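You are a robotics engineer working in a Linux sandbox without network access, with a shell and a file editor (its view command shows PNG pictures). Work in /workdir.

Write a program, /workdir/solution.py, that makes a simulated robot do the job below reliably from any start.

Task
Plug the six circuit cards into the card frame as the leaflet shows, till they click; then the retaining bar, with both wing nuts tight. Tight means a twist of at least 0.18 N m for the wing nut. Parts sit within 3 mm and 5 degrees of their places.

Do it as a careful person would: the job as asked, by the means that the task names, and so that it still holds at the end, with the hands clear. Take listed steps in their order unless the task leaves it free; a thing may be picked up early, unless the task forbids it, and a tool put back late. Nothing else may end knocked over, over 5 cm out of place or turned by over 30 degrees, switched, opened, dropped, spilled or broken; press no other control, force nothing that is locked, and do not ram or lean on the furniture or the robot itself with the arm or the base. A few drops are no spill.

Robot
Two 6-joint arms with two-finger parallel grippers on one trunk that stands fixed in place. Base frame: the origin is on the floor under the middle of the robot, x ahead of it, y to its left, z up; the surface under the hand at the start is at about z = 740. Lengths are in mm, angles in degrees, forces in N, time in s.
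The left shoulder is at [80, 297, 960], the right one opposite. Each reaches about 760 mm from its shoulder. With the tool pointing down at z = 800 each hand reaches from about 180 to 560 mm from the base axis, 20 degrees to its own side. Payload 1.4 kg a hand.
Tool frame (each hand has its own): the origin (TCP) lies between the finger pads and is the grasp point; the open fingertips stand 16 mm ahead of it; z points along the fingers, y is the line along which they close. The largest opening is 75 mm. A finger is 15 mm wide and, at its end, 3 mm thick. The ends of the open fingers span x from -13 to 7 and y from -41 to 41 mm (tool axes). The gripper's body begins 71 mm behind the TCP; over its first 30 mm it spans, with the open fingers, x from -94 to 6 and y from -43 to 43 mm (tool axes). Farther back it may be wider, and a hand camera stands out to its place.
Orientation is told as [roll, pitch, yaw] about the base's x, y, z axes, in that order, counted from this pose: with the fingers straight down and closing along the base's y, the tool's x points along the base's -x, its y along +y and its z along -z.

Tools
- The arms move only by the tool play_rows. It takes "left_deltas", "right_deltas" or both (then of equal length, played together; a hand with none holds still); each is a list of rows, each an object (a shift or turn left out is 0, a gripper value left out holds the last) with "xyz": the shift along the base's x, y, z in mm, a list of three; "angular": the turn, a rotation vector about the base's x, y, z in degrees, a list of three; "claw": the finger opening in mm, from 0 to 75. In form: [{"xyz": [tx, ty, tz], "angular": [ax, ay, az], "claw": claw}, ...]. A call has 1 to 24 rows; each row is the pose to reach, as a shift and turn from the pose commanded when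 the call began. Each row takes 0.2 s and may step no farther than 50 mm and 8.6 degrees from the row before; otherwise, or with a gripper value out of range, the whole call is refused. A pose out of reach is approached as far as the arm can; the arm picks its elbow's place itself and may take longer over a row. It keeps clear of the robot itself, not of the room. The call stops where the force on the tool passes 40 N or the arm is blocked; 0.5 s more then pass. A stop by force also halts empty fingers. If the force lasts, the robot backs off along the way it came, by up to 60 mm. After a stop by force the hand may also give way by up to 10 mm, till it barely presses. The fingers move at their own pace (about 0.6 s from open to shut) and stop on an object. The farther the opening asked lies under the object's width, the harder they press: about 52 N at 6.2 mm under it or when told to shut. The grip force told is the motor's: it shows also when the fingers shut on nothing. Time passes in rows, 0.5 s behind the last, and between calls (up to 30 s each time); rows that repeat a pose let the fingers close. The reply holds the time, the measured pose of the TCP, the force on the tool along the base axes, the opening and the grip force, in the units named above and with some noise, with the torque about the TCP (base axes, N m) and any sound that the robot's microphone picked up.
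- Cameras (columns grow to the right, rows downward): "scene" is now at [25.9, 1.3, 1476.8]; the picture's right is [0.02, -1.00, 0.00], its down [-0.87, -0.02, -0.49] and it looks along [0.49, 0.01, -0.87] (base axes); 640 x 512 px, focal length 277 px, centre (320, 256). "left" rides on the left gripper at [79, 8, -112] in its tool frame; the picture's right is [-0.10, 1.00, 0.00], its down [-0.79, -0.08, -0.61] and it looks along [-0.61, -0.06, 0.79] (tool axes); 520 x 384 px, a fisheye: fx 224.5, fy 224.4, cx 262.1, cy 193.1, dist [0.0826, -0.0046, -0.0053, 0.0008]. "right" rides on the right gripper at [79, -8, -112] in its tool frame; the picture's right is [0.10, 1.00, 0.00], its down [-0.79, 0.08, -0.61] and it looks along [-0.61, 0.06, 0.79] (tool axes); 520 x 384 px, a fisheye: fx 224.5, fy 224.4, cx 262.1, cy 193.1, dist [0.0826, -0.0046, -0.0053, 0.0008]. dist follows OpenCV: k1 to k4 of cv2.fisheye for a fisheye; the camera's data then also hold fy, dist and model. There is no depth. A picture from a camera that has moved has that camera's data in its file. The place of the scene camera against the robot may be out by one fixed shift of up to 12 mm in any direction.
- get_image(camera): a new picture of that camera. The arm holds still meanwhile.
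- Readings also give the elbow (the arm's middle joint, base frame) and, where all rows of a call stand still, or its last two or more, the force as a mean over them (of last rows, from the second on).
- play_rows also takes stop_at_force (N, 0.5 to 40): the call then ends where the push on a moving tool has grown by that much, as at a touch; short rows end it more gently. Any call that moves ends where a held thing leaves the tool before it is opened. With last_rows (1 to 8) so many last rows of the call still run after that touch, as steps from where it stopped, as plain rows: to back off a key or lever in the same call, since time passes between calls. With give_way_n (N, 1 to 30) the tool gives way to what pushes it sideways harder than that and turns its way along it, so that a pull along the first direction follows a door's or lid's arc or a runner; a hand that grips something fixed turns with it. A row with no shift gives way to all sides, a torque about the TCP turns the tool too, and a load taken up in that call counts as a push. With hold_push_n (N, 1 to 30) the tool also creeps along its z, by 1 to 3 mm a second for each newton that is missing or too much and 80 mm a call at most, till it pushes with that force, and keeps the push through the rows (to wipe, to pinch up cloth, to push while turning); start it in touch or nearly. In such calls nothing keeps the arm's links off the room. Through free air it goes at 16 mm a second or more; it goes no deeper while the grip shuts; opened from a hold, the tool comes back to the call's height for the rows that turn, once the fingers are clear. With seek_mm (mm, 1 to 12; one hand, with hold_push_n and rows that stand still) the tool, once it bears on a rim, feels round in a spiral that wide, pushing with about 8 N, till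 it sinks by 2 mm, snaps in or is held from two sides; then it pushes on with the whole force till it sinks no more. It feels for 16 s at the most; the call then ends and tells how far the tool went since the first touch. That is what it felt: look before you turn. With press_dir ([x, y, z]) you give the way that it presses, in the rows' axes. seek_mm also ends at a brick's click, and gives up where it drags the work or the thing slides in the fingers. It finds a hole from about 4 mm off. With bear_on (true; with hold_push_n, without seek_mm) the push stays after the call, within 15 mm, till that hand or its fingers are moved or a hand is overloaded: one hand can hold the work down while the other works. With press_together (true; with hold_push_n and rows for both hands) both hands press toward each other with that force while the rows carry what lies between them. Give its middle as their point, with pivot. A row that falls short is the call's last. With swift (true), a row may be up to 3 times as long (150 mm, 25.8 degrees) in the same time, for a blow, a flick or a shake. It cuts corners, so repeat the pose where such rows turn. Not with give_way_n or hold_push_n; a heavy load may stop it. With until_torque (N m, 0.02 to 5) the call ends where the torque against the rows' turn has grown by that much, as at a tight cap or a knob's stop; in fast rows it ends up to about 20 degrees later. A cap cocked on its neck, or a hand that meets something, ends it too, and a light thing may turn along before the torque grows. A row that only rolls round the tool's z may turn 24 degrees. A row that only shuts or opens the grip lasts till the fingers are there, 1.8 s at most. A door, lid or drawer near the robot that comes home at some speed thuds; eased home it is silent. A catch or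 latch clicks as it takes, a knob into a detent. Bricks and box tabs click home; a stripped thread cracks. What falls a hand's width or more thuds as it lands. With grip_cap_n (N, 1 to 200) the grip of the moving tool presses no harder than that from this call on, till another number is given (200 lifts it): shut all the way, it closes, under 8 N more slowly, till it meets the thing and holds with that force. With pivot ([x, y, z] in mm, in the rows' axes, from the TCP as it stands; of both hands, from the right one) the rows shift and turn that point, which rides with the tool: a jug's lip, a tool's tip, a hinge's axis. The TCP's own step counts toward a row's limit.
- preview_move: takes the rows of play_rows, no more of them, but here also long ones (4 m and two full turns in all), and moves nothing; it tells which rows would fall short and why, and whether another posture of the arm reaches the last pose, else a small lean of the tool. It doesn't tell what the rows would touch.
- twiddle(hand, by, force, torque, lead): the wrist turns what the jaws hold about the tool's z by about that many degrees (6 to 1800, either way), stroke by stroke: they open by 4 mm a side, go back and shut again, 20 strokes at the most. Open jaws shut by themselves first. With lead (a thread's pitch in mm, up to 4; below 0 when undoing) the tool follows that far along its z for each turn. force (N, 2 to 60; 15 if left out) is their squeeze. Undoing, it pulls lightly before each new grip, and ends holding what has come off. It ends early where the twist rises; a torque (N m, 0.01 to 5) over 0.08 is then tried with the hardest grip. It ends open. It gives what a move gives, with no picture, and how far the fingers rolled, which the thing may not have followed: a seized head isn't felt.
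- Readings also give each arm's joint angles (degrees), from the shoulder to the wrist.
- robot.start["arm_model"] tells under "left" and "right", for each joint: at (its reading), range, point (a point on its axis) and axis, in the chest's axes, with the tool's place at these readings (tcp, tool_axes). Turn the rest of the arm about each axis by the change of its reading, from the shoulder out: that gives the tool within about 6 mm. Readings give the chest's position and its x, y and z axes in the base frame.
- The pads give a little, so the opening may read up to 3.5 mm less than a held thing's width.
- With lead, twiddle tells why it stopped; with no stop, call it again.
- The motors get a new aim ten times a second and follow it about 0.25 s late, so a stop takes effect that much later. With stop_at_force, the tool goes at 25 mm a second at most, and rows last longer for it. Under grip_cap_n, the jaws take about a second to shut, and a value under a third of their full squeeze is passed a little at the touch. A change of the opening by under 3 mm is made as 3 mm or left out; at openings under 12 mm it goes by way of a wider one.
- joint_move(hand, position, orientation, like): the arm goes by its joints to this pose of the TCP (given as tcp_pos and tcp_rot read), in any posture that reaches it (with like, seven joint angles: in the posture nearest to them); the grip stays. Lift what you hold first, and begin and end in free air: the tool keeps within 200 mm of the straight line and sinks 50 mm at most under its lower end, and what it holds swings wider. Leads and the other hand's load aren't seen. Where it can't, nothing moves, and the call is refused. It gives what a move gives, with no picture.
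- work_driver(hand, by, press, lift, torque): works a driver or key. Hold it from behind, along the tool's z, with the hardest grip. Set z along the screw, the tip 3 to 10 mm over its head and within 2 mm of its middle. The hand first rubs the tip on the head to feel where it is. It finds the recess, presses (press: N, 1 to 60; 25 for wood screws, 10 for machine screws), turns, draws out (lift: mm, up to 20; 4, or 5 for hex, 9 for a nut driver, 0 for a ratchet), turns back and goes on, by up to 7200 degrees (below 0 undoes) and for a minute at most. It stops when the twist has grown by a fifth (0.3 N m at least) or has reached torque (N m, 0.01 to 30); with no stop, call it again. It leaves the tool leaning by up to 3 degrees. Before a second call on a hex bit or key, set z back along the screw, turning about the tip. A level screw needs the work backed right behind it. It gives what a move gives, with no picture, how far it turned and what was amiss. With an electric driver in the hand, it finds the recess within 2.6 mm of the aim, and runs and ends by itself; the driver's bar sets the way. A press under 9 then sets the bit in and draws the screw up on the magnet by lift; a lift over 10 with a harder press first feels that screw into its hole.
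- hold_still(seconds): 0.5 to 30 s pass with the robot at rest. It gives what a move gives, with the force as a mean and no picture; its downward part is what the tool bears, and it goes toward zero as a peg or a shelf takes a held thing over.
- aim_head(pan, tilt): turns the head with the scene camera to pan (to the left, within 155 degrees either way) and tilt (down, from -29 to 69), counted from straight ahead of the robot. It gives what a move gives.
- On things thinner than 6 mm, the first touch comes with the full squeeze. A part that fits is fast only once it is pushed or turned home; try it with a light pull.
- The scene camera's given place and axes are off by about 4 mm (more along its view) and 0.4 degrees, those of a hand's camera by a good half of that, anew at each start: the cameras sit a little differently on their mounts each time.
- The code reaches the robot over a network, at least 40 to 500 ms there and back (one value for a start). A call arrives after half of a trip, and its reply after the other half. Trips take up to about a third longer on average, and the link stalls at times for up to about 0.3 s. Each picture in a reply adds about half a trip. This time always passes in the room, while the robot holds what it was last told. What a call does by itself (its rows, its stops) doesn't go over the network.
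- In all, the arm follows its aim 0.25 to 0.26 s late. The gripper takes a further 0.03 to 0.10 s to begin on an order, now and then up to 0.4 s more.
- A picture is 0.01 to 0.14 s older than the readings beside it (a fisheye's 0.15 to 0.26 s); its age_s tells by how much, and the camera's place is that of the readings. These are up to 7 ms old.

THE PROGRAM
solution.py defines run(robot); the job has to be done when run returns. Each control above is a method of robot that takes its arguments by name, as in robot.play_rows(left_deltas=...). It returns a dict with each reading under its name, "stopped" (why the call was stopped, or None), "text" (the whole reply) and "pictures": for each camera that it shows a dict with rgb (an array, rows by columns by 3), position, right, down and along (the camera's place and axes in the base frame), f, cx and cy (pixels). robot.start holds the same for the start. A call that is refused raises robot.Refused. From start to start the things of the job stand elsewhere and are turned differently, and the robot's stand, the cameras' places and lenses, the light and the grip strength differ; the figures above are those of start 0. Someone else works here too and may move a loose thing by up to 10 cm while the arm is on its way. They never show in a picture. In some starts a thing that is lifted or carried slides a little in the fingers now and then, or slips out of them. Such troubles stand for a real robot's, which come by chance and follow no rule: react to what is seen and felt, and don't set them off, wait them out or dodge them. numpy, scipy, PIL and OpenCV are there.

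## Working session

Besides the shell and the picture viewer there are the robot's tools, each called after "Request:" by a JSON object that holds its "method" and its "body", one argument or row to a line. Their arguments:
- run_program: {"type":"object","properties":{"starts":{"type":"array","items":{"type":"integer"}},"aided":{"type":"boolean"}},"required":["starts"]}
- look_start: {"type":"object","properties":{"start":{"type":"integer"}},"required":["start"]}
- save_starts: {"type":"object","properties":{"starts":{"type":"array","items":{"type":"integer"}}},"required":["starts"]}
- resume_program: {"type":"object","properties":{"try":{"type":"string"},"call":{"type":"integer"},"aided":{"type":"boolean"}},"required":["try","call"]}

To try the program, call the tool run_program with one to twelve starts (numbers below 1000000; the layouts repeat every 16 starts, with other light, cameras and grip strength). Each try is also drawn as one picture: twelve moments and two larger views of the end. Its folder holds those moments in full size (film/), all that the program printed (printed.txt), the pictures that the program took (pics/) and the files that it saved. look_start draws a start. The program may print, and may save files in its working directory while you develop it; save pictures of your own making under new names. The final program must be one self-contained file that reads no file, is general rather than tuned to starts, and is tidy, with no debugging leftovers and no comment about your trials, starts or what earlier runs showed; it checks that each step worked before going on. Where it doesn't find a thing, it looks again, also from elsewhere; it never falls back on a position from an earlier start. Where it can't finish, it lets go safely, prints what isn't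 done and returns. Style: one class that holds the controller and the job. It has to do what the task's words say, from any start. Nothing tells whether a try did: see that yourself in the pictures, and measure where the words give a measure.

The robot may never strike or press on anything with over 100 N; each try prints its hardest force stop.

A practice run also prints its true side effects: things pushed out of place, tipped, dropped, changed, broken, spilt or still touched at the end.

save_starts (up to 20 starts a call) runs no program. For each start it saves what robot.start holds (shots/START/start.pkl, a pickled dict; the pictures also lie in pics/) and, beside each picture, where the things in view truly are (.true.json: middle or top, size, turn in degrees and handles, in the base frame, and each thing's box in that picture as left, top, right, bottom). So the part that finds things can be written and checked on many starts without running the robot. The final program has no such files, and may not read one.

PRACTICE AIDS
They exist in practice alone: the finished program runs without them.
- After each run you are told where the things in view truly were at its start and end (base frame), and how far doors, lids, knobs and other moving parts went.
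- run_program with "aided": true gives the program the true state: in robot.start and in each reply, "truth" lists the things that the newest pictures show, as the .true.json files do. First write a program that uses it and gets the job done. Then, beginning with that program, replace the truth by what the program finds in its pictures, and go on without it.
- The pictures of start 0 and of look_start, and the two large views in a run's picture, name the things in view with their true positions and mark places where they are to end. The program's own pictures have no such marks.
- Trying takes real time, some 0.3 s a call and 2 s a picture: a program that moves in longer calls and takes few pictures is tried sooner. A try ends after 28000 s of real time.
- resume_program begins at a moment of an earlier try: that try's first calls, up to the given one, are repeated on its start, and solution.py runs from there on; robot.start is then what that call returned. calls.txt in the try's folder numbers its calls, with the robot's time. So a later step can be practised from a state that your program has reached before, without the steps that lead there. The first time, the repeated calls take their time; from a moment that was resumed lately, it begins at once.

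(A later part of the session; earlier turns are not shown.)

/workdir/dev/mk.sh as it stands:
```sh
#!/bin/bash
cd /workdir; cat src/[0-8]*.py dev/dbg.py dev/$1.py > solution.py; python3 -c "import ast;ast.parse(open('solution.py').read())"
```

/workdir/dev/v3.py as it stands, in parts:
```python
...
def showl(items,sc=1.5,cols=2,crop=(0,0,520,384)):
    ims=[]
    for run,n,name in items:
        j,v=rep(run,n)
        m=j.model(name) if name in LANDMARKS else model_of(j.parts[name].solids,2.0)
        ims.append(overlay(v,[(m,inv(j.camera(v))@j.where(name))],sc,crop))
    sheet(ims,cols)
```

```bash
cd /workdir; cat src/74_nuts.py src/76_screw.py; cat src/80_job.py dev/dbg.py dev/xshort.py
```

```text
    # -------------------------------------------------------------- finding and standing the nuts

    def nut_places(self, view, middle, half):
        """Places round `middle` where a picture shows something like a lying or standing nut."""
        camera, bare = self.camera(view), Bag(**{**vars(view.beyond), 'free': view.beyond.free.copy()})
        for name in LANDMARKS:
            solids = [s for s in self.bodies[name] if s.edges and s.colour != 'wood'] + self.load_of(name)
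            if name != 'clamp board':
                hide(bare, solids, inv(camera) @ self.where(name), 2)
        rests = [rest for rest in nut_rests() if round(tilt_of(rest)) in (0, 90) and rest[2, 3] < 9]
        places = likely_places(bare, camera, model_of(nut_solids(), 1.3), rests,
                               np.r_[middle[:2], TABLE + 14], half)
        self.trace('places', [(round(s, 2), p[:2].round()) for s, p in places[:4]])
        known = [self.where(name)[:2, 3] for name in NUTS if name in self.parts]
        return [(score, place) for score, place in places
                if score > 0.17 and self.front < place[0] < self.back and place[1] > self.side
                and all(norm(place[:2] - other) > 22 for other in known)]

    def nearest_board(self, place):
        return min(LANDMARKS[1:], key=lambda board: norm(self.where(board)[:2, 3] - place[:2]))

    def nearest_hand(self, place):
        return min(SIDE, key=lambda hand: range_of(hand, place) + 60 * SIDE[hand])

    def study(self, name, place):
        """Make out from two sides how a nut lies at a place; says whether one is there."""
        hand, support = self.nearest_hand(place), self.nearest_board(place)
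        spot, views, blanks = carry(inv(self.where(support)), place) * (1, 1, 0), [], 0
        self.grip(hand, NUT_OPENING)
        for turn in (-45, 45, 90, -90, 0):
            place = carry(self.where(support), spot)
            lookout = self.vantage(hand, place, bearing_of(hand, place) + turn, 805)
            if lookout is None or len(views) == 2 or blanks == 2:
                continue
            self.travel(hand, lookout)
            self.parts.pop(name, None)
            view = self.look(hand)
            places = self.nut_places(view, carry(self.where(support), spot), 45)
            if not places:
                blanks += 1
                continue
            if not views:
                spot = carry(inv(self.where(support)), places[0][1]) * (1, 1, 0)
            views.append((view.beyond, inv(self.where(support)) @ self.camera(view)))
        if not views:
            return False
        score, found = best_rest(views, model_of(nut_solids(), 1.3), nut_rests(), spot)
        self.trace('study', name, score, found, tilt_of(found.pose), found.pose[:3, 3])
        if score < 0.23 or found.quality < 0.48:
            return False
        level = inv(found.pose) @ pose(carry(found.pose, NUT_MIDDLE))
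        self.parts[name] = Bag(solids=nut_solids(), on=support, pose=found.pose, plain=False, spacing=1.3,
                               least_quality=0.42, axis=0, width=31.8, opening=NUT_OPENING, leeway=(2.0, 2.4),
                               at_rest=spread_about(level, [2, 2, 0.3, 1, 1, 3]))
        return True

    def find_nut(self, name, near=None):
        """Search near a place, then round the clamp board, then round the other things.

        The other nut is noted too if it shows, so that the hands keep clear of it.
        """
        rounds = [[('clamp board', (0, y, 0)) for y in (-125, 0, 115)],
                  [('frame', (x, y, 0)) for x, y in ((-150, 0), (0, 110), (150, 0), (0, -110))],
                  [('card board', (0, y, 0)) for y in (-125, 115)]]
        if near is not None:
            mark = min(LANDMARKS, key=lambda mark: norm(self.where(mark)[:2, 3] - near[:2]))
            rounds.insert(0, [(mark, carry(inv(self.where(mark)), near) * (1, 1, 0))])
        for lookouts in rounds:
            places, tried = [], []
            for mark, spot in lookouts:
                view = self.inspect(self.nearest_hand(carry(self.where(mark), spot)), mark, 0, 900, spot)
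                places += [(score, mark, carry(inv(self.where(mark)), place))
                           for score, place in self.nut_places(view, carry(self.where(mark), spot), 200)]
            for score, mark, spot in sorted(places, key=lambda place: -place[0]):
                place = carry(self.where(mark), spot)
                missing = [nut for nut in (name, *NUTS) if nut not in self.parts and (nut == name or score > 0.27)]
                if missing and len(tried) < 5 and all(norm(place - other) > 25 for other in tried):
                    tried.append(place)
                    self.study(missing[0], place)
            if name in self.parts:
                return
        raise RuntimeError(f'the {name} is not to be seen')

    def tip_grips(self, hand, name, where, leans=range(-35, 46, 5)):
        """The ways to take a nut at `where` by its wing tips, as (cost, grip), best first."""
        points, blocks = gripper_skin(hand, NUT_OPENING), self.obstacles(but=[name])
        grips = []
        for side, lean in product((1, -1), leans):
            across = side * where[:3, 0]
            yaw, slant = np.degrees([np.arctan2(-across[0], across[1]), np.arcsin(across[2])])
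            for share in (1, 0.5) if abs(slant) > 8 else (0,):
                turn = rot_z(yaw) @ rot_x(share * slant) @ rot_y(-lean) @ DOWN
                tool = pose(carry(where, NUT_WINGS), turn) @ pose((-0.7, 0, 4 - FINGERTIP))
                room = min(room_left(hand, tool), room_left(hand, raised(tool, 30)))
                lifts = [] if room < 3 else np.arange(-3, 5.1, 0.5)
                lift = next((z for z in lifts if clearance(hand, points, raised(tool, z), blocks) > 1.2), None)
                if lift is not None:
                    cost = (0.5 * max(lift, 0) + abs(slant) * (1 - share) / 10 + max(12 - room, 0) / 3
                            + abs(lean) / 60 + self.whim())
                    grips.append((cost, inv(where) @ raised(tool, lift)))
        return sorted(grips, key=lambda grip: grip[0])

    def free_spots(self, name):
        """Places on the clamp board or the table with room for a nut."""
        blocks, board = self.obstacles(but=[name]), inv(self.where('clamp board'))
        halo = np.vstack([ring(0, 0, 4, radius, 12) for radius in (8, 16, 24)])
        spots = []
        for x, y in product(np.arange(self.front + 115, 600, 30), range(-450, 451, 30)):
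            on_board = (np.abs(carry(board, (x, y, 0))[:2]) < (62, 132)).all()
            spot = np.array([x, y, TABLE + BOARD_TOP * on_board])
            if distance(halo, pose(spot), blocks) > 3.5:
                spots.append(spot)
        return spots

    def set_down_plan(self, name, hand, grip, tilt, fits):
        """A free place, as (cost, pose), where a nut held by `grip` can rest at about this tilt."""
        held = squared(inv(grip), 0)
        miss, lean = lean_for(grip, tilt)
        if miss > 17:
            return None
        rest = resting(nut_solids(), (aim((0, 0, 0), 0, lean) @ held)[:3, :3])
        here, options = self.where(name)[:3, 3], []
        for spot, turn in product(self.free_spots(name), range(-90, 91, 15)):
            where = flat(*spot, bearing_of(hand, spot) + turn) @ rest
            room = room_left(hand, raised(where @ inv(held), 25))
            if room > 5:
                options.append((miss / 8 + max(18 - room, 0) / 6 + norm(spot - here) / 200
                                + (spot[2] < TABLE + 1) + self.whim(), where))
        points, blocks = gripper_skin(hand, NUT_OPENING), self.obstacles(but=[name])
        return next((option for option in sorted(options, key=lambda option: option[0])[:400]
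                     if clearance(hand, points, option[1] @ inv(held), blocks) > 0.5
                     and fits(option[1])), None)

    def next_move(self, name, reaches):
        """What to do with a nut that is bound for a stud.

        It goes there at once if a hand can hold it upright over the stud. Otherwise it is stood
        where a hand can take it so, stood anywhere, or laid ready for being stood up.
        """
        nut = self.parts[name]

        def onto_stud(hand, grip):
            miss, lean = lean_for(grip, 0)
            costs = reaches.get((hand, lean))
            if miss < 6 and costs is not None and costs.min() < 8:
                return costs.min(), aim((0, 0, 0), HEADINGS[costs.argmin()], lean)

        def fits(where):
            return any(onto_stud(hand, grip) for hand, lean in reaches
                       for _, grip in self.tip_grips(hand, name, where, [lean]))

        def ready(hand, where):
            return any(lean_for(grip, 0)[0] < 17 for _, grip in self.tip_grips(hand, name, where, (-35, -30, 40, 45)))

        holds = [(0, nut.on, inv(nut.pose))] if nut.on in SIDE else sorted(
            ((cost, hand, grip) for hand in SIDE for cost, grip in self.tip_grips(hand, name, self.where(name))),
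            key=lambda hold: hold[0])
        for stage in (onto_stud,
                      lambda hand, grip: self.set_down_plan(name, hand, grip, 0, fits),
                      lambda hand, grip: self.set_down_plan(name, hand, grip, 0, lambda where: True),
                      lambda hand, grip: self.set_down_plan(name, hand, grip, 90, lambda where: ready(hand, where))):
            moves = []
            for cost, hand, grip in holds:
                plan = (len(moves) < 3 or stage is onto_stud) and stage(hand, grip)
                if plan:
                    moves.append(Bag(cost=cost + plan[0], hand=hand, grip=grip, target=plan[1],
                                     onto_stud=stage is onto_stud))
            if moves:
                return min(moves, key=lambda move: move.cost)
        raise RuntimeError(f'the {name} lies out of reach')


    # -------------------------------------------------------------- working at the studs

    def on_stud(self, x, height, heading, lean):
        """The tool's pose round a nut that is at this height on a stud."""
        wings = carry(self.where('frame'), np.add((x, 0, height), NUT_WINGS))
        return pinch(wings, heading, lean, 7.5) @ pose((0.8, 0, 0))

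    def reaches(self, x):
        """For each hand and lean, how awkward the hand is at a stud of the full frame, by heading."""
        frame, reaches = self.where('frame'), {}
        blocks = self.obstacles(but=NUTS) + [block(frame, (-128, 128), (-9, 9), (0, NUT_SEAT)),
                                             block(frame, (-96, 96), (-38, 38), (0, CARD_HOME + CARD_TOP))]
        for hand, lean in product(SIDE, range(0, 46, 5)):
            turns = wrap(HEADINGS - bearing_of(hand, carry(frame, (x, 0, 0))))
            costs = np.abs(turns) / 120 + lean / 20 + [
                awkwardness(hand, self.on_stud(x, NUT_SEAT, heading, lean), 22, NUT_OPENING, blocks)
                for heading in HEADINGS]
            if costs.min() < IMPOSSIBLE:
                reaches[hand, lean] = costs
        return reaches

    def stroke_plan(self, reaches):
        """The hand, lean, first heading and sweep of the best strokes at a stud."""
        plans = [Bag(cost=costs[np.arange(k - sweep // 10, k + 1)].max() + 3 * (sweep == 90) + self.whim(),
                     hand=hand, lean=lean, first=HEADINGS[k], sweep=sweep)
                 for ((hand, lean), costs), sweep, k in product(reaches.items(), (90, 180), range(len(HEADINGS)))]
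        return min(plans, key=lambda plan: plan.cost, default=Bag(cost=IMPOSSIBLE))

    def draw_frame(self, x, reaches):
        """Draw the frame a little way by one post, half lifting it, toward the middle of the bench."""
        (hand, lean), costs = min(reaches.items(), key=lambda reach: reach[1].min())

        def wanted():
            return self.on_stud(x, POST_TOP - 24, HEADINGS[costs.argmin()], lean)

        self.grip(hand, NUT_OPENING)
        self.travel(hand, raised(wanted(), 45))
        self.look(hand)
        self.home_in(hand, wanted, lambda: self.look(hand), [(0, 0, 10)], (2.0, 3.0), 20)
        self.grip(hand, 0)
        start = self.tool(hand)
        way = unit((BENCH_MIDDLE - start[:3, 3]) * (1, 1, 0))
        force = 3 * way + (0, 0, 10)
        self.press(hand, force)
        for lead in range(10, 101, 5):
            self.follow(hand, [arm_joints(hand, shifted(start, lead * way))], [force])
            self.trace('drawn', lead, self.tool(hand)[:3, 3] - start[:3, 3], self.reply.get(hand + '_contact_force'))
            if (self.tool(hand) - start)[:3, 3] @ way > FRAME_DRAW or self.arms[hand].adrift:
                break
        moved = (self.tool(hand) - start)[:3, 3] * (1, 1, 0)
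        self.follow(hand, [arm_joints(hand, shifted(start, moved))] * 5, np.linspace(force, 0, 5))
        self.grip(hand, NUT_OPENING)
        self.glide(hand, raised(self.arms[hand].goal, 45), 8)
        self.relocate('frame', shifted(self.where('frame'), moved))
        self.inspect(hand, 'frame')

    def bring_studs_in_reach(self):
        for x in STUDS:
            reaches = self.reaches(x)
            self.trace('stud', x, self.stroke_plan(reaches))
            if reaches and self.stroke_plan(reaches).cost > 9.5:
                return self.draw_frame(x, reaches)

    def twist(self, hand):
        """The clockwise torque about the vertical, by the reading and by how far the joints trail."""
        arm = self.arms[hand]
        jacobian = arm_jacobian(hand, arm.joints)
        jacobian[:3] = np.degrees(jacobian[:3]) / 1000
        lag = np.degrees(jacobian.T / JOINT_STIFFNESS[:, None])
        likely = np.diag(np.square([1.5, 1.5, 2.0, 0.04, 0.04, 0.6]))
        noise = np.diag(np.square([0.15, 0.4, 0.5, 0.5, 0.25, 0.2]))
        wrench = likely @ lag.T @ np.linalg.solve(lag @ likely @ lag.T + noise, arm.target - arm.joints)
        self.trace('twist', -wrench[5], arm.torque[2], arm.opening)
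        return (arm.torque[2] - wrench[5]) / 2

    def watch_nut(self, hand, name):
        """Look at a nut on a stud and correct its turn; returns the height at which it shows."""
        nut, view = self.parts[name], self.look(hand)
        found = self.refit(view, name, [0.5, 0.5, 1.0, 0.5, 0.5, 4], (4, 3))
        if found.quality < nut.least_quality + 0.18:
            turns = [flat(0, 0, 0, turn) for turn in range(-75, 91, 15) if turn]
            other = self.refit(view, name, [0.5, 0.5, 1.5, 0.5, 0.5, 90], (4, 3), turns)
            found = other if other.quality > found.quality + 0.06 else found
        self.trace('nut', found, found.pose[:3, 3], nut.pose[2, 3], yaw_of(self.where('frame') @ found.pose))
        turn = yaw_of(inv(nut.pose) @ found.pose)
        if abs(turn) > 6:
            nut.pose = nut.pose @ flat(0, 0, 0, turn)
        return found.pose[2, 3]

    def screw(self, name, x, plan):
        """Turn a nut down its stud, gripping it by the wing tips or the hub; says whether it ends tight."""
        hand, nut = plan.hand, self.parts[name]
        heading, twists, total = plan.first, [0.05], 0.0

        def tool(heading):
            return self.on_stud(x, nut.pose[2, 3], heading, plan.lean)

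        def start():
            return min(plan.first + 8 - (plan.first + 8 - yaw_of(self.where(name))) % 90, plan.first + 2)

        def by_tips():
            return abs(wrap(start() - yaw_of(self.where(name)), 180)) > 45

        def swing(start, end, step, height):
            headings = np.linspace(start, end, int(abs(end - start) / step) + 2)[1:]
            self.follow(hand, [arm_joints(hand, raised(tool(h), height)) for h in headings])

        self.grip(hand, NUT_OPENING)
        self.travel(hand, raised(tool(heading), 22))
        self.watch_nut(hand, name)
        while total < self.limit:
            if start() - heading > 30:
                swing(heading, start() - 15, 8, 6)
            self.home_in(hand, lambda: tool(start()), lambda: by_tips() and self.watch_nut(hand, name),
                         [(0, -15, 9), (0, 15, 9)], (2.3, 2.0), 5)
            heading, end = start(), plan.first - (plan.sweep if by_tips() else 90)
            width = self.grip(hand, 0)
            self.trace('GRIP', by_tips(), width, heading - plan.first, total, step_of(inv(tool(heading)) @ self.tool(hand)))
            if width < 8:
                self.grip(hand, NUT_OPENING)
                raise LookupError(f'the {name} is not on its stud')
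            before, extra = self.tool(hand), 0.0
            while heading > end + 1 and extra < TIGHT:
                free_run = (nut.pose[2, 3] - NUT_SEAT - 0.2) / PITCH * 360 + yaw_of(self.tool(hand) @ inv(before))
                step = min(heading - end, max(free_run, 20) if extra < 0.09 else 5)
                swing(heading, heading - step, 7, -1.5)
                heading -= step
                twists.append(self.twist(hand))
                extra = twists[-1] - np.median(twists)
            turn = wrap(yaw_of(self.tool(hand) @ inv(before)) + 90) - 90
            total -= turn
            nut.pose = nut.pose @ flat(0, 0, max(turn * PITCH / 360, NUT_SEAT - nut.pose[2, 3]), turn)
            self.grip(hand, NUT_OPENING)
            if extra >= TIGHT and self.watch_nut(hand, name) < NUT_SEAT + 1.8:
                self.trace('TIGHT', total, extra)
                self.glide(hand, raised(self.arms[hand].goal, 22), 8)
                return True
        return self.limit < 3000

    def fasten(self, name):
        """Bring a wing nut a step nearer to its stud, or screw it on; says whether it is tight."""
        x = STUDS[NUTS.index(name)]
        if name not in self.parts:
            self.find_nut(name)
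        nut, reaches = self.parts[name], self.reaches(x)
        plan = self.stroke_plan(reaches)
        self.trace('plan', plan)
        if plan.cost >= IMPOSSIBLE:
            raise RuntimeError('a stud is out of reach')
        if nut.on != 'frame':
            move = self.next_move(name, reaches)
            self.trace('MOVE', move.hand, move.onto_stud, move.cost, move.target[:3, 3], tilt_of(move.target), arm_joints(move.hand, self.where(name) @ move.grip).round())
            if not move.onto_stud:
                support = self.nearest_board(move.target[:3, 3])
                move.target = inv(self.where(support)) @ move.target
            if nut.on not in SIDE:
                self.take(move.hand, name, move.grip, 25)
            if not move.onto_stud:
                self.set_down(name, support, move.target, move.grip)
                place = self.where(name)[:3, 3]
                if not self.study(name, place):
                    self.find_nut(name, place)
                return False

            def place(height):
                return flat(*carry(self.where('frame'), (x, 0, height)), yaw_of(move.target @ nut.pose))

            self.thread(name, place, [(0, 0, 0)])
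            self.let_go(name, 'frame', place(NUT_LOOSE))
        return self.screw(name, x, plan)

    # -------------------------------------------------------------- the job

    def recover(self, name):
        """Find a part again that is not where it was believed to be."""
        if name not in self.parts:
            return
        part, place = self.parts[name], self.where(name)[:3, 3]
        if name in NUTS:
            del self.parts[name]
            return self.find_nut(name, place)
        if part.on in SIDE:
            raise SystemError('no recovery yet')
        self.inspect(self.busy, part.on, spot=part.pose[:3, 3])

    def put_back(self, name):
        """Return a held part to where it was taken from."""
        if name in self.parts and self.parts[name].on in SIDE:
            origin = self.parts[name].origin
            self.trace('PUT BACK')
            if name in LEAFLET and origin.support == 'card board' and tilt_of(origin.pose) < 20:
                self.shelve(name, flat(*origin.pose[:2, 3], BOARD_TOP, yaw_of(origin.pose)))
            else:
                self.set_down(name, origin.support, origin.pose, origin.grip)

    def persist(self, step, name):
        """Repeat a step till its part is in place, finding the part again or taking it anew as needed."""
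        self.setbacks, remedy = 0, None
        for _ in range(12):
            try:
                if remedy:
                    remedy(name)
                remedy = None
                if step(name):
                    return
            except LookupError as trouble:
                self.trace('LOST', repr(trouble))
                remedy = self.recover
            except RuntimeError as trouble:
                self.trace('SETBACK', repr(trouble))
                self.setbacks += 1
                if remedy != self.recover:
                    remedy = None if self.setbacks % 2 else self.put_back
        raise RuntimeError(f'the {name} will not go in its place')

    def work(self):
        steps = ([(self.plug_card, colour) for colour in LEAFLET] + [(self.lay_bar, 'bar')]
                 + [(self.fasten, nut) for nut in NUTS])
        self.survey()
        self.inspect('right', 'frame')
        self.face_frame()
        self.bring_studs_in_reach()
        self.sort_cards()
        while steps:
            self.save('before ' + steps[0][1])
            self.persist(*steps[0])
            steps.pop(0)
        self.park()

import pickle, time, os
np.set_printoptions(precision=2, suppress=True, linewidth=220)
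T0 = time.time()
class Dev(CardFrameJob):
    def __init__(self, robot, load=None):
        if load:
            if isinstance(load, str): load = [load]
            self.__dict__.update(min((pickle.load(open(l, 'rb')) for l in load), key=lambda d: abs(d['now'] - robot.start['time']))); self.robot = robot
            self.log = open('trace.txt', 'w'); self.snaps = []
            return
        self.log = open('trace.txt', 'w'); self.n = 0; self.pic = 0; self.now = robot.start['time']; self.snaps = []
        super().__init__(robot)
    def save(self, tag):
        self.trace('SAVE', tag, self.n, 'wall %.0f cpu %.0f' % (time.time() - T0, time.process_time()))
        pickle.dump({k: v for k, v in vars(self).items() if k not in ('robot', 'log', 'snaps', 'reply')}, open(f'{tag}.pkl', 'wb'))
    def call(self, name, **k):
        self.n += 1
        if self.now > globals().get('CAP', 2500): raise TimeoutError('cap')
        r = super().call(name, **k); self.now = r.get('time', self.now); self.reply = r
        if name == 'get_image': self.pic = self.n; self.trace('PIC', k['camera'])
        if name == 'preview_move': return r
        if r.get('stopped'): self.trace('STOPPED', r['stopped'])
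        for line in r['text'].split('\n'):
            if not line.startswith(('left_', 'right_', 'time', 'chest', 'head', 'picture')) and 'joints allow' not in line and 'taken' not in line and 'stops so far' not in line and line.strip(): self.trace('TEXT', line[:300])
        return r
    def look(self, hand):
        v = super().look(hand); self.snap(hand)
        for t in self.reply.get('truth', []):
            key = t['name'] + (str(t.get('id', '')) if 'nut' in t['name'] else ''); seen = self.__dict__.setdefault('truths', {})
            now = (*t['centre'], t.get('yaw', 0), t.get('tilt', 0))
            if not any(np.abs(np.subtract(now, old)).max() < 2.5 for old in seen.get(key, [])[-2 if 'nut' in key else -1:]):
                if key in seen: self.trace('TRUTH', t['name'], now)
                seen.setdefault(key, []).append(now)
        return v
    def snap(self, hand):
        import copy
        self.snaps.append(dict(n=self.pic, hand=hand, state=self.state.copy(), doubt=self.doubt.copy(), walls=self.walls,
            arms={h: copy.deepcopy(vars(a)) for h, a in self.arms.items()}, parts={k: copy.deepcopy({a: b for a, b in vars(p).items() if a != 'solids'}) for k, p in self.parts.items()}))
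    def trace(self, *things):
        out = []
        for t in things:
            if isinstance(t, Bag) and hasattr(t, 'quality'): out.append('q%.2f n%d' % (t.quality, t.count))
            elif isinstance(t, float): out.append('%.2f' % t)
            elif isinstance(t, np.ndarray): out.append(' '.join(str(t).split()))
            else: out.append(str(t))
        print('%d %.0fs' % (self.n, self.now), *out, file=self.log, flush=True)
    def dump(self):
        pickle.dump(self.snaps, open('snaps.pkl', 'wb'))
def run(robot):
    job = Dev(robot, globals().get('LOAD'))
    try:
        main(job)
    except Exception:
        import traceback; traceback.print_exc(); print(traceback.format_exc(), file=job.log, flush=True)
    finally:
        job.trace('END wall %.0f cpu %.0f' % (time.time() - T0, time.process_time())); job.dump()
CAP=1150
def main(j):
    j.limit=150; j.work(); print('ALL DONE')
```

```bash
cd /workdir; sed -i 's/CAP=1150/CAP=1400/' dev/xshort.py; dev/mk.sh xshort; python -c "import ast;ast.parse(open('solution.py').read())"; cat dev/t.sh
```

```text
#!/bin/bash
# usage: t.sh RUN [extra exclude regex]
grep -vE "PIC|route -?0.0|sight c|${2:-zzzz}" /workdir/runs/$1*/trace.txt -h | cut -c1-${W:-170}
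```

Request:
{"method": "run_program", "body": {
  "starts": [81,83,89,92],
  "aided": true
}}

```text
start 81: the program ran to its end; ended at 875 s after 377 calls; force stops 0; side effects: none; picture: runs/034_start81/film.png
truly, at the start (base frame, mm): card frame middle [443.0, 101.0, 804.0], turned 168.0 degrees; retaining bar middle [414.0, -167.0, 765.0], turned 0.0 degrees; yellow circuit card middle [467.0, 311.0, 789.0], turned -91.0 degrees; blue circuit card middle [347.0, 262.0, 789.0], turned -91.0 degrees; red circuit card middle [467.0, 266.0, 789.0], turned 89.0 degrees; white circuit card middle [348.0, 362.0, 789.0], turned -91.0 degrees; green circuit card middle [468.0, 361.0, 789.0], turned -91.0 degrees; black circuit card middle [347.0, 312.0, 789.0], turned -91.0 degrees; wing nut middle [534.0, -208.0, 756.0], turned -78.0 degrees; wing nut middle [464.0, -244.0, 756.0], turned -142.0 degrees; clamp board middle [415.0, -202.0, 751.0], turned -90.0 degrees; slotted board middle [437.0, 314.0, 753.0], turned -91.0 degrees
truly, at the end (base frame, mm): card frame middle [443.0, 101.0, 804.0], turned 168.0 degrees; retaining bar middle [443.0, 100.0, 853.0], turned -12.0 degrees; yellow circuit card middle [530.0, 82.0, 810.0], turned 168.0 degrees; blue circuit card middle [494.0, 89.0, 810.0], turned 168.0 degrees; red circuit card middle [459.0, 97.0, 809.0], turned 168.0 degrees; white circuit card middle [424.0, 104.0, 810.0], turned 168.0 degrees; green circuit card middle [388.0, 111.0, 810.0], turned 168.0 degrees; black circuit card middle [353.0, 119.0, 810.0], turned 168.0 degrees; wing nut middle [558.0, 76.0, 870.0], turned -68.0 degrees; wing nut middle [327.0, 124.0, 870.0], turned -31.0 degrees; slotted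 board middle [437.0, 314.0, 753.0], turned -91.0 degrees; putty tin middle [520.0, -425.0, 757.0], turned -100.0 degrees; clamp board middle [415.0, -202.0, 751.0], turned -90.0 degrees
ALL DONE

start 83: the program ran to its end; ended at 247 s after 115 calls; force stops 0; side effects: none; picture: runs/034_start83/film.png
truly, at the start (base frame, mm): card frame middle [495.0, -63.0, 804.0], turned -50.0 degrees; retaining bar middle [496.0, -290.0, 765.0], turned -6.0 degrees; yellow circuit card middle [519.0, 184.0, 789.0], turned -87.0 degrees; blue circuit card middle [401.0, 128.0, 789.0], turned -87.0 degrees; red circuit card middle [521.0, 139.0, 789.0], turned 93.0 degrees; white circuit card middle [396.0, 228.0, 789.0], turned -87.0 degrees; green circuit card middle [516.0, 234.0, 789.0], turned -87.0 degrees; black circuit card middle [399.0, 178.0, 789.0], turned -87.0 degrees; wing nut middle [490.0, -210.0, 746.0], turned -1.0 degrees; wing nut middle [522.0, -402.0, 756.0], turned -1.0 degrees; clamp board middle [492.0, -325.0, 751.0], turned -96.0 degrees; putty tin middle [570.0, -575.0, 757.0], turned -100.0 degrees; slotted board middle [489.0, 185.0, 753.0], turned -87.0 degrees
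truly, at the end (base frame, mm): card frame middle [495.0, -63.0, 804.0], turned -50.0 degrees; retaining bar middle [496.0, -290.0, 765.0], turned -6.0 degrees; yellow circuit card middle [439.0, 5.0, 810.0], turned -50.0 degrees; blue circuit card middle [462.0, -23.0, 809.0], turned -50.0 degrees; red circuit card middle [521.0, 139.0, 789.0], turned 93.0 degrees; white circuit card middle [396.0, 228.0, 789.0], turned -87.0 degrees; green circuit card middle [516.0, 234.0, 789.0], turned -87.0 degrees; black circuit card middle [399.0, 178.0, 789.0], turned -87.0 degrees; wing nut middle [490.0, -210.0, 746.0], turned -1.0 degrees; wing nut middle [522.0, -402.0, 756.0], turned -1.0 degrees; slotted board middle [489.0, 185.0, 753.0], turned -87.0 degrees; control unit leaflet middle [814.0, -55.0, 873.0], turned -87.0 degrees; clamp board middle [492.0, -325.0, 751.0], turned -96.0 degrees
Traceback (most recent call last):
  File "solution.py", line 2107, in run
    main(job)
    ~~~~^^^^^
  File "solution.py", line 2114, in main
    j.limit=150; j.work(); print('ALL DONE')
                 ~~~~~~^^
  File "solution.py", line 2052, in work
    self.persist(*steps[0])
    ~~~~~~~~~~~~^^^^^^^^^^^
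  File "solution.py", line 2040, in persist
    raise RuntimeError(f'the {name} will not go in its place')
RuntimeError: the red will not go in its place

start 89: the program ran to its end; ended at 1404 s after 551 calls; force stops 0; side effects: cf nut0 is still touched; picture: runs/034_start89/film.png
truly, at the start (base frame, mm): card frame middle [452.0, 140.0, 804.0], turned -175.0 degrees; retaining bar middle [490.0, -135.0, 765.0], turned 0.0 degrees; yellow circuit card middle [527.0, 319.0, 789.0], turned -92.0 degrees; blue circuit card middle [405.0, 273.0, 789.0], turned -92.0 degrees; red circuit card middle [525.0, 275.0, 789.0], turned 88.0 degrees; white circuit card middle [408.0, 373.0, 789.0], turned -92.0 degrees; green circuit card middle [528.0, 369.0, 789.0], turned -92.0 degrees; black circuit card middle [407.0, 323.0, 789.0], turned -92.0 degrees; wing nut middle [329.0, -181.0, 749.0], turned 137.0 degrees; wing nut middle [432.0, -79.0, 749.0], turned -40.0 degrees; clamp board middle [490.0, -170.0, 751.0], turned -90.0 degrees; slotted board middle [497.0, 323.0, 753.0], turned -92.0 degrees
truly, at the end (base frame, mm): card frame middle [452.0, 140.0, 804.0], turned -175.0 degrees; retaining bar middle [452.0, 139.0, 853.0], turned 5.0 degrees; yellow circuit card middle [540.0, 147.0, 810.0], turned -175.0 degrees; blue circuit card middle [505.0, 144.0, 810.0], turned -175.0 degrees; red circuit card middle [469.0, 141.0, 810.0], turned -175.0 degrees; white circuit card middle [433.0, 138.0, 810.0], turned -175.0 degrees; green circuit card middle [397.0, 134.0, 810.0], turned -175.0 degrees; black circuit card middle [361.0, 131.0, 810.0], turned -175.0 degrees; wing nut middle [129.0, -93.0, 60.0], turned 164.0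 degrees; wing nut middle [432.0, -80.0, 749.0], turned -39.0 degrees; slotted board middle [497.0, 323.0, 753.0], turned -92.0 degrees; control unit leaflet middle [802.0, 148.0, 873.0], turned -88.0 degrees
Traceback (most recent call last):
  File "solution.py", line 2107, in run
    main(job)
    ~~~~^^^^^
  File "solution.py", line 2114, in main
    j.limit=150; j.work(); print('ALL DONE')
                 ~~~~~~^^
  File "solution.py", line 2052, in work
    self.persist(*steps[0])
    ~~~~~~~~~~~~^^^^^^^^^^^
  File "solution.py", line 2030, in persist
    if step(name):
       ~~~~^^^^^^
  File "solution.py", line 1970, in fasten
    self.find_nut(name)
    ~~~~~~~~~~~~~^^^^^^
  File "solution.py", line 1725, in find_nut
    view = self.inspect(self.nearest_hand(carry(self.where(mark), spot)), mark, 0, 900, spot)
  File "solution.py", line 1344, in inspect
    view = self.look(hand)
  File "solution.py", line 2082, in look
    v = super().look(hand); self.snap(hand)
  File "solution.py", line 972, in look
    view = view_of(self.call('get_image', camera=hand)['pictures'][hand])
                   ~~~~~~~~~^^^^^^^^^^^^^^^^^^^^^^^^^^
  File "solution.py", line 2073, in call
    if self.now > globals().get('CAP', 2500): raise TimeoutError('cap')
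                                              ^^^^^^^^^^^^^^^^^^^^^^^^^
TimeoutError: cap

start 92: the program ran to its end; ended at 739 s after 367 calls; force stops 0; side effects: none; picture: runs/034_start92/film.png
truly, at the start (base frame, mm): card frame middle [365.0, -87.0, 804.0], turned -23.0 degrees; retaining bar middle [396.0, -302.0, 765.0], turned -4.0 degrees; yellow circuit card middle [412.0, 152.0, 789.0], turned -92.0 degrees; blue circuit card middle [291.0, 106.0, 789.0], turned -92.0 degrees; red circuit card middle [411.0, 107.0, 789.0], turned 88.0 degrees; white circuit card middle [294.0, 206.0, 789.0], turned -92.0 degrees; green circuit card middle [414.0, 202.0, 789.0], turned -92.0 degrees; black circuit card middle [292.0, 156.0, 789.0], turned -92.0 degrees; wing nut middle [292.0, -419.0, 750.0], turned -163.0 degrees; wing nut middle [368.0, -346.0, 756.0], turned -55.0 degrees; slotted board middle [382.0, 156.0, 753.0], turned -92.0 degrees; clamp board middle [394.0, -337.0, 751.0], turned -94.0 degrees; control unit leaflet middle [699.0, -171.0, 873.0], turned -96.0 degrees
truly, at the end (base frame, mm): card frame middle [365.0, -87.0, 804.0], turned -23.0 degrees; retaining bar middle [365.0, -87.0, 853.0], turned -23.0 degrees; yellow circuit card middle [284.0, -52.0, 810.0], turned -24.0 degrees; blue circuit card middle [317.0, -66.0, 810.0], turned -23.0 degrees; red circuit card middle [350.0, -80.0, 809.0], turned -23.0 degrees; white circuit card middle [383.0, -95.0, 810.0], turned -24.0 degrees; green circuit card middle [416.0, -109.0, 810.0], turned -23.0 degrees; black circuit card middle [450.0, -123.0, 809.0], turned -23.0 degrees; wing nut middle [473.0, -134.0, 870.0], turned 22.0 degrees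; wing nut middle [257.0, -40.0, 870.0], turned 122.0 degrees; clamp board middle [394.0, -337.0, 751.0], turned -94.0 degrees; putty tin middle [470.0, -575.0, 757.0], turned -100.0 degrees; record brush middle [565.0, -575.0, 759.0], turned -8.0 degrees
ALL DONE
```

```bash
cd /workdir; W=190 dev/t.sh 034_start83 "sight|route" | tail -40
```

```text
75 160s LOST LookupError('the red is not where it was')
77 165s grip red 13.50 ('left', 0, -10) (array([ 50., -90.]), np.float64(0.0))
80 171s refit red q0.52 n186 [-0.37 -0.07 -0.02 -0.02 0.62 -0.14]
80 171s LOST LookupError('the red is not where it was')
82 176s grip red 13.50 ('left', 0, -10) (array([ 50., -90.]), np.float64(0.0))
85 182s refit red q0.53 n186 [-0.46 -0.11 -0.01 0.03 0.79 -0.17]
85 182s LOST LookupError('the red is not where it was')
87 187s grip red 13.50 ('left', 0, -10) (array([ 50., -90.]), np.float64(0.0))
90 193s refit red q0.53 n186 [-0.27 -0.15 -0.04 -0.01 0.38 -0.03]
90 193s LOST LookupError('the red is not where it was')
92 198s grip red 13.49 ('left', 0, -10) (array([ 50., -90.]), np.float64(0.0))
95 204s refit red q0.53 n186 [-0.17 -0.11 -0.05 -0.03 0.28 -0.09]
95 204s LOST LookupError('the red is not where it was')
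97 209s grip red 13.49 ('left', 0, -10) (array([ 50., -90.]), np.float64(0.0))
100 215s refit red q0.53 n186 [-0.39 -0.17 -0.02 0.02 0.67 -0.14]
100 215s LOST LookupError('the red is not where it was')
102 220s grip red 13.49 ('left', 0, -10) (array([ 50., -90.]), np.float64(0.0))
105 225s refit red q0.52 n186 [-0.35 0.02 -0.01 0.03 0.73 -0.43]
105 225s LOST LookupError('the red is not where it was')
107 230s grip red 13.49 ('left', 0, -10) (array([ 50., -90.]), np.float64(0.0))
110 236s refit red q0.53 n186 [-0.39 -0.16 -0.02 0.01 0.69 -0.19]
110 236s LOST LookupError('the red is not where it was')
112 241s grip red 13.49 ('left', 0, -10) (array([ 50., -90.]), np.float64(0.0))
115 247s refit red q0.53 n186 [-0.14 -0.1 -0.04 -0.01 0.43 0.05]
115 247s LOST LookupError('the red is not where it was')
Traceback (most recent call last):
  File "solution.py", line 2107, in run
    main(job)
    ~~~~^^^^^
  File "solution.py", line 2114, in main
    j.limit=150; j.work(); print('ALL DONE')
                 ~~~~~~^^
  File "solution.py", line 2052, in work
    self.persist(*steps[0])
    ~~~~~~~~~~~~^^^^^^^^^^^
  File "solution.py", line 2040, in persist
    raise RuntimeError(f'the {name} will not go in its place')
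RuntimeError: the red will not go in its place

115 247s END wall 202 cpu 16
```

```bash
cd /workdir; W=170 dev/t.sh 034_start89 "sight|refit|miss |lowered| at |width|in hand|pushed|snap|route|TRUTH.*card|drawn| card " | sed -n '/before first/,$p' | head -120
```

```text
193 424s SAVE before first wing nut 193 wall 384 cpu 21
197 437s places [(0.36, array([ 338., -177.])), (0.32, array([439., -75.])), (0.27, array([ 301., -132.])), (0.2, array([ 417., -142.]))]
199 442s places [(0.35, array([440., -73.])), (0.23, array([ 410., -158.])), (0.19, array([ 590., -158.])), (0.17, array([ 416., -125.]))]
201 447s places [(0.21, array([ 592., -158.])), (0.16, array([ 817., -362.])), (0.15, array([ 798., -362.])), (0.15, array([710., -45.]))]
204 454s places [(0.3, array([ 339., -177.])), (0.13, array([ 294., -141.])), (0.11, array([ 343., -222.])), (0.1, array([ 299., -221.]))]
206 459s places [(0.35, array([ 340., -178.])), (0.22, array([ 294., -187.])), (0.15, array([ 296., -221.])), (0.09, array([ 344., -222.]))]
206 459s study first wing nut 0.35424712 q0.76 n296 77.00 [ 17.94 -166.46 6.62]
209 467s places [(0.47, array([441., -73.])), (0.21, array([ 411., -102.])), (0.2, array([ 416., -118.]))]
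211 472s places [(0.33, array([441., -73.])), (0.19, array([ 404., -116.])), (0.17, array([402., -96.]))]
211 472s study second wing nut 0.48108834 q0.71 n340 75.74 [-97.56 -51.61 5.81]
211 472s plan namespace(cost=np.float64(4.629156710237801), hand='left', lean=25, first=np.int64(30), sweep=90)
211 472s MOVE left True 5.90 [0. 0. 0.] 135.00 [48. 64. 67. 35. 66. 96.]
222 507s TEXT heard: thud
224 510s LOST LookupError('the first wing nut is not between the fingers')
228 527s TRUTH wing nut (129.0, -93.0, 60.0, 163.0, 75)
228 527s places [(0.32, array([ 271., -154.])), (0.22, array([ 411., -162.])), (0.2, array([ 240., -109.])), (0.16, array([165., -96.]))]
231 533s places [(0.25, array([ 419., -207.])), (0.18, array([ 420., -127.]))]
233 538s places [(0.19, array([ 409., -162.])), (0.12, array([ 425., -214.])), (0.12, array([ 414., -195.])), (0.09, array([ 456., -252.]))]
233 538s study first wing nut 0.12610821 q0.22 n342 2.58 [ 29.88 -89.38 0.4 ]
235 543s places [(0.26, array([427., -77.])), (0.18, array([280., -82.])), (0.18, array([ 419., -142.])), (0.17, array([ 299., -150.]))]
237 548s places [(0.35, array([441., -74.])), (0.21, array([ 412., -159.])), (0.18, array([ 591., -158.])), (0.14, array([ 588., -141.]))]
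239 553s places [(0.22, array([ 592., -158.])), (0.16, array([705.,  30.])), (0.16, array([707., -16.])), (0.16, array([788.,  11.]))]
242 560s places [(0.49, array([440., -72.]))]
244 565s places [(0.31, array([441., -72.])), (0.2, array([411., -99.])), (0.06, array([ 473., -122.]))]
246 568s places [(0.35, array([454., -73.])), (0.34, array([438., -73.])), (0.07, array([377., -81.]))]
246 568s study first wing nut 0.16323955 q0.35 n168 75.54 [ -52.97 -103.39 5.97]
250 577s places [(0.19, array([ 591., -156.])), (0.14, array([ 573., -112.]))]
252 582s places [(0.27, array([ 600., -154.])), (0.06, array([ 555., -197.]))]
252 582s study first wing nut 0.16219461 q0.37 n307 80.68 [-22.06 83.44 7.1 ]
255 590s places [(0.15, array([ 421., -144.])), (0.14, array([ 420., -113.])), (0.13, array([ 416., -203.])), (0.11, array([ 450., -172.]))]
257 594s places [(0.25, array([ 403., -159.])), (0.24, array([ 424., -159.])), (0.12, array([ 422., -203.]))]
259 598s places [(0.23, array([ 403., -159.])), (0.23, array([ 424., -159.])), (0.15, array([ 425., -194.]))]
259 598s study first wing nut 0.15585122 q0.38 n303 91.23 [ -5.47 -89.29 16.34]
262 606s places [(0.13, array([ 273., -116.])), (0.12, array([ 343., -105.])), (0.12, array([ 344., -151.])), (0.11, array([ 281., -195.]))]
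264 611s places [(0.27, array([ 285., -164.])), (0.24, array([ 259., -137.])), (0.12, array([ 346., -139.])), (0.12, array([ 346., -164.]))]
269 627s places [(0.28, array([800.,  61.])), (0.27, array([778., 203.])), (0.25, array([787., 159.])), (0.25, array([774., 259.]))]
274 647s places [(0.23, array([592., -95.])), (0.21, array([ 590., -157.])), (0.14, array([389., 231.])), (0.12, array([488., -76.]))]
278 664s places [(0.3, array([249., 115.])), (0.21, array([218.,  89.])), (0.18, array([213., 176.])), (0.16, array([220., 106.]))]
280 671s places [(0.16, array([578., 456.])), (0.15, array([642., 456.])), (0.11, array([413., 246.])), (0.1, array([366., 247.]))]
285 688s places [(0.23, array([591., -95.])), (0.09, array([547., -73.])), (0.07, array([628., -67.]))]
287 693s places [(0.12, array([ 590., -105.])), (0.05, array([549., -82.]))]
289 697s places [(0.12, array([599., -99.])), (0.09, array([ 589., -131.])), (0.06, array([552., -76.]))]
289 697s study first wing nut 0.23577864 q0.44 n146 71.33 [-60.41 104.76 5.74]
292 704s places [(0.18, array([ 592., -155.])), (0.15, array([ 575., -112.])), (0.08, array([ 613., -116.]))]
294 710s places [(0.28, array([ 601., -153.])), (0.07, array([ 547., -118.])), (0.07, array([ 636., -159.])), (0.07, array([ 547., -197.]))]
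294 710s study first wing nut 0.17640907 q0.34 n306 115.60 [-7.3 76.6 20.22]
300 728s places [(0.13, array([698., 216.])), (0.11, array([702., 126.])), (0.11, array([744., 178.]))]
303 737s places []
306 744s places [(0.14, array([710., 215.])), (0.14, array([752., 273.])), (0.13, array([693., 281.])), (0.11, array([693., 302.]))]
308 749s places [(0.13, array([708., 241.])), (0.12, array([695., 212.])), (0.09, array([748., 215.]))]
311 755s places [(0.15, array([750., 272.])), (0.13, array([708., 256.])), (0.11, array([698., 182.]))]
313 762s places [(0.17, array([754., 182.])), (0.16, array([711., 182.]))]
315 766s places [(0.22, array([299., 233.])), (0.14, array([287., 281.])), (0.12, array([300., 134.])), (0.09, array([302., 449.]))]
317 772s places [(0.3, array([781., 206.])), (0.29, array([817., 287.])), (0.29, array([708., 282.])), (0.29, array([706., 319.]))]
320 779s places [(0.12, array([709., 237.])), (0.11, array([691., 323.])), (0.11, array([750., 270.]))]
322 784s places [(0.16, array([707., 255.])), (0.15, array([707., 237.])), (0.12, array([687., 327.]))]
325 790s places [(0.17, array([702., 364.])), (0.15, array([702., 343.])), (0.15, array([691., 285.]))]
327 794s places [(0.14, array([688., 337.]))]
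329 799s places [(0.14, array([705., 349.])), (0.13, array([695., 328.])), (0.07, array([745., 327.]))]
329 799s study first wing nut 0.17735705 q0.62 n155 86.21 [-34.74 211.54 5.68]
333 810s places [(0.17, array([753., 268.])), (0.13, array([697., 201.])), (0.12, array([708., 261.])), (0.11, array([694., 284.]))]
335 816s places [(0.15, array([709., 228.])), (0.14, array([696., 211.])), (0.08, array([752., 201.]))]
339 825s places [(0.15, array([341., 268.])), (0.14, array([254., 251.])), (0.12, array([290., 277.])), (0.11, array([269., 277.]))]
341 831s places [(0.22, array([286., 262.])), (0.17, array([344., 246.])), (0.17, array([341., 262.])), (0.14, array([254., 235.]))]
344 839s places [(0.14, array([700., 146.])), (0.14, array([697., 222.])), (0.12, array([756., 166.]))]
346 845s places [(0.1, array([701., 181.])), (0.09, array([719., 163.])), (0.05, array([756., 153.])), (0.05, array([755., 173.]))]
346 845s SETBACK RuntimeError('the first wing nut is not to be seen')
351 859s places [(0.28, array([429., -76.])), (0.23, array([ 301., -129.])), (0.19, array([ 515., -202.])), (0.19, array([278., -92.]))]
353 864s places [(0.35, array([441., -72.])), (0.23, array([ 414., -157.])), (0.19, array([ 594., -156.])), (0.17, array([ 406., -124.]))]
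355 869s places [(0.21, array([ 589., -161.])), (0.16, array([604., -99.])), (0.16, array([820.,  31.])), (0.16, array([790.,  32.]))]
358 876s places [(0.5, array([442., -71.])), (0.19, array([ 415., -101.]))]
360 881s places [(0.35, array([436., -67.])), (0.34, array([459., -73.])), (0.17, array([ 418., -113.]))]
362 884s places [(0.32, array([442., -71.])), (0.32, array([459., -71.])), (0.19, array([ 406., -114.])), (0.06, array([373., -79.]))]
362 884s study first wing nut 0.12823752 q0.37 n317 3.20 [-56.31 -92.89 -0.95]
365 894s places [(0.17, array([ 421., -144.])), (0.11, array([ 422., -203.]))]
367 898s places [(0.25, array([ 414., -160.])), (0.23, array([ 418., -140.])), (0.22, array([ 420., -122.])), (0.06, array([466., -98.]))]
367 898s study first wing nut 0.13392465 q0.38 n330 72.95 [ -20.25 -100.17 6.99]
370 906s places [(0.13, array([255., -84.])), (0.13, array([342., -91.])), (0.12, array([ 278., -110.])), (0.11, array([ 263., -155.]))]
372 911s places [(0.27, array([ 255., -106.])), (0.25, array([ 283., -151.])), (0.12, array([ 345., -112.])), (0.11, array([ 345., -139.]))]
375 917s places [(0.19, array([ 591., -156.]))]
377 922s places [(0.27, array([ 601., -153.])), (0.06, array([ 636., -158.]))]
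377 922s study first wing nut 0.1535928 q0.39 n301 81.88 [-21.36 83.15 7.53]
380 930s places [(0.14, array([ 549., -230.])), (0.12, array([ 534., -198.])), (0.09, array([ 515., -247.])), (0.07, array([ 559., -172.]))]
382 934s places [(0.12, array([ 558., -157.])), (0.09, array([ 520., -196.])), (0.06, array([ 553., -245.]))]
387 951s places [(0.27, array([809.,  76.])), (0.25, array([778., 205.])), (0.25, array([787., 161.])), (0.24, array([775., 324.]))]
392 970s places [(0.21, array([594., -94.])), (0.19, array([ 591., -155.])), (0.15, array([390., 232.])), (0.14, array([346., 237.]))]
396 988s places [(0.29, array([250., 117.])), (0.2, array([215.,  82.])), (0.18, array([221., 175.])), (0.15, array([185., 148.]))]
398 995s places [(0.15, array([580., 456.])), (0.12, array([644., 456.])), (0.1, array([374., 247.])), (0.09, array([427., 246.]))]
403 1012s places [(0.24, array([591., -96.])), (0.07, array([549., -73.])), (0.06, array([639., -67.]))]
405 1016s places [(0.11, array([ 590., -129.])), (0.11, array([ 590., -110.])), (0.09, array([ 565., -121.])), (0.07, array([ 547., -123.]))]
407 1020s places [(0.11, array([ 600., -101.])), (0.06, array([550., -76.]))]
407 1020s study first wing nut 0.22821476 q0.50 n156 71.43 [-60.83 103.83 6.07]
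410 1028s places [(0.18, array([ 592., -155.])), (0.14, array([ 572., -110.]))]
412 1034s places [(0.3, array([ 601., -154.])), (0.05, array([ 637., -158.])), (0.05, array([ 551., -198.]))]
412 1034s study first wing nut 0.19889335 q0.36 n295 116.73 [-7.22 76.86 20.38]
417 1050s places [(0.22, array([683., 203.])), (0.18, array([692., 126.])), (0.14, array([685., 149.])), (0.14, array([688., 167.]))]
420 1060s places [(0.15, array([713., 182.])), (0.14, array([714., 158.]))]
422 1064s places [(0.16, array([638., 241.])), (0.13, array([705., 158.])), (0.11, array([701., 231.])), (0.1, array([702., 209.]))]
422 1064s study first wing nut 0.11691381 q0.69 n163 78.04 [133.32 202.13 6.65]
426 1073s places [(0.25, array([744., 280.])), (0.13, array([713., 190.])), (0.12, array([710., 260.])), (0.11, array([696., 280.]))]
429 1081s places [(0.16, array([712., 190.])), (0.16, array([711., 215.])), (0.08, array([752., 202.]))]
432 1088s places [(0.14, array([753., 265.])), (0.13, array([697., 227.])), (0.12, array([693., 314.]))]
434 1092s places [(0.15, array([709., 237.])), (0.14, array([708., 254.])), (0.1, array([691., 314.]))]
436 1097s places [(0.23, array([295., 234.])), (0.11, array([286., 281.])), (0.11, array([270., 190.])), (0.1, array([303., 447.]))]
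438 1103s places [(0.3, array([771., 301.])), (0.29, array([777., 196.])), (0.29, array([706., 326.])), (0.29, array([816., 283.]))]
441 1109s places [(0.14, array([717., 352.])), (0.13, array([691., 301.])), (0.12, array([688., 370.])), (0.11, array([707., 283.]))]
443 1114s places [(0.3, array([751., 280.])), (0.14, array([706., 308.]))]
446 1120s places [(0.16, array([711., 224.])), (0.14, array([751., 267.])), (0.12, array([693., 314.])), (0.11, array([695., 284.]))]
448 1124s places [(0.16, array([708., 254.])), (0.16, array([709., 232.])), (0.11, array([689., 314.]))]
452 1133s places [(0.24, array([251., 254.])), (0.14, array([340., 269.])), (0.1, array([290., 200.])), (0.06, array([316., 212.]))]
454 1138s places [(0.27, array([284., 262.])), (0.15, array([340., 262.])), (0.12, array([340., 279.])), (0.11, array([275., 191.]))]
457 1145s places [(0.25, array([755., 275.])), (0.13, array([699., 185.])), (0.13, array([710., 249.])), (0.12, array([696., 270.]))]
459 1150s places [(0.15, array([711., 210.])), (0.15, array([712., 187.])), (0.07, array([748., 199.]))]
465 1168s places [(0.14, array([710., 144.])), (0.12, array([678., 140.])), (0.12, array([686., 110.])), (0.09, array([681.,  84.]))]
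467 1173s places [(0.15, array([694., 133.])), (0.14, array([695., 113.])), (0.13, array([696.,  84.])), (0.08, array([710., 174.]))]
467 1173s SETBACK RuntimeError('the first wing nut is not to be seen')
469 1178s places [(0.33, array([437., -71.])), (0.2, array([283., -84.])), (0.19, array([ 302., -135.])), (0.19, array([ 422., -141.]))]
471 1183s places [(0.33, array([443., -72.])), (0.22, array([ 414., -158.])), (0.19, array([ 594., -157.])), (0.18, array([ 406., -124.]))]
473 1187s places [(0.2, array([ 595., -156.])), (0.16, array([818.,  36.])), (0.16, array([791.,  17.])), (0.16, array([707.,  40.]))]
476 1194s places [(0.18, array([ 422., -140.])), (0.12, array([ 423., -203.]))]
```

```bash
cd /workdir; W=200 dev/t.sh 034_start89 "sight|route" | sed -n '/^211 /,/^228 /p'; sed -n '212,226p' runs/034_start89/calls.txt | cut -c1-250; cat dev/v3.py; cat dev/q1.py
```

```text
211 472s places [(0.33, array([441., -73.])), (0.19, array([ 404., -116.])), (0.17, array([402., -96.]))]
211 472s study second wing nut 0.48108834 q0.71 n340 75.74 [-97.56 -51.61 5.81]
211 472s plan namespace(cost=np.float64(4.629156710237801), hand='left', lean=25, first=np.int64(30), sweep=90)
211 472s MOVE left True 5.90 [0. 0. 0.] 135.00 [48. 64. 67. 35. 66. 96.]
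217 495s refit first wing nut q0.71 n141 [ 1.28 0.57 0.04 1.11 -1.54 -0.43]
218 498s miss [[ 4.02 -2.09 3.16]] [ 0.14 -0.03 0.78 0.02 -0.09 0.18]
219 501s miss [[ 2.61 -2.02 3.58]] [ 0.05 0.23 0.31 0.22 -0.03 -0. ]
220 504s miss [[ 0.78 -0.03 1.72]] [ 0.08 -0.08 0.65 -0.73 0.06 0.06]
221 504s refit first wing nut q0.72 n134 [-0.08 0.06 -0.16 1.04 -0.81 -0.19]
221 504s miss [[0.27 0.29 1.29]] [ 0.08 -0.08 0.65 -0.73 0.06 0.06]
221 504s at [ 0.36 -0.21 -1.31 0.26 -0.92 -0.87]
222 507s TEXT heard: thud
222 507s width 0.00
224 510s LOST LookupError('the first wing nut is not between the fingers')
228 527s TRUTH wing nut (129.0, -93.0, 60.0, 163.0, 75)
212 476.0 s play_rows
213 481.6 s play_rows
214 484.1 s play_rows
215 489.8 s play_rows
216 494.7 s play_rows
217 494.9 s get_image
218 498.1 s play_rows
219 501.3 s play_rows
220 504.4 s play_rows
221 504.6 s get_image
222 506.7 s play_rows
223 508.1 s play_rows
224 510.5 s play_rows
225 516.2 s play_rows
226 521.7 s play_rows
exec(open('/workdir/dev/q1.py').read())
def showl(items,sc=1.5,cols=2,crop=(0,0,520,384)):
    ims=[]
    for run,n,name in items:
        j,v=rep(run,n)
        m=j.model(name) if name in LANDMARKS else model_of(j.parts[name].solids,2.0)
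        ims.append(overlay(v,[(m,inv(j.camera(v))@j.where(name))],sc,crop))
    sheet(ims,cols)
exec(open('/workdir/dev/rp.py').read())
import functools
@functools.lru_cache(None)
def _run(run):
    d,P=pics_of(run); return P,{s['n']:s for s in pickle.load(open(d+'/snaps.pkl','rb'))}
def rep(run,n):
    P,S=_run(run); s=copy.deepcopy(S[n])
    j=CardFrameJob.__new__(CardFrameJob); j.random=np.random.default_rng(0)
    j.state,j.doubt,j.walls=s['state'],s['doubt'],s['walls']; j.arms={h:Bag(**a) for h,a in s['arms'].items()}
    j.bodies=BODIES
    j.parts={k:Bag(**p,solids=bar_solids() if k=='bar' else nut_solids() if 'nut' in k else card_solids(k if p['plain'] else 'unknown')) for k,p in s['parts'].items()}
    v=view_of(picture(P[n])); v.hand=s['hand']; v.sighted=set(); j.screen(v)
    return j,v
BODIES={'frame':frame_solids(),'card board':card_board_solids(),'clamp board':clamp_board_solids()}
def looks(run): return sorted(_run(run)[1])
def lines(run): return [l.split() for l in open(glob.glob(f'/workdir/runs/{run}*')[0]+'/trace.txt')]
RUNS=['033_start75','033_start78','033_start69','033_start71','030_start48','030_start50']
```

```bash
cd /workdir; cat > dev/w1.py <<'E'
exec(open('/workdir/dev/v3.py').read())
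showl([('034_start89',217,'first wing nut'),('034_start89',221,'first wing nut'),('034_start83',80,'red'),('034_start89',206,'clamp board')],sc=2,crop=(100,60,420,330))
E
python dev/w1.py
```

```text
(no output)
```

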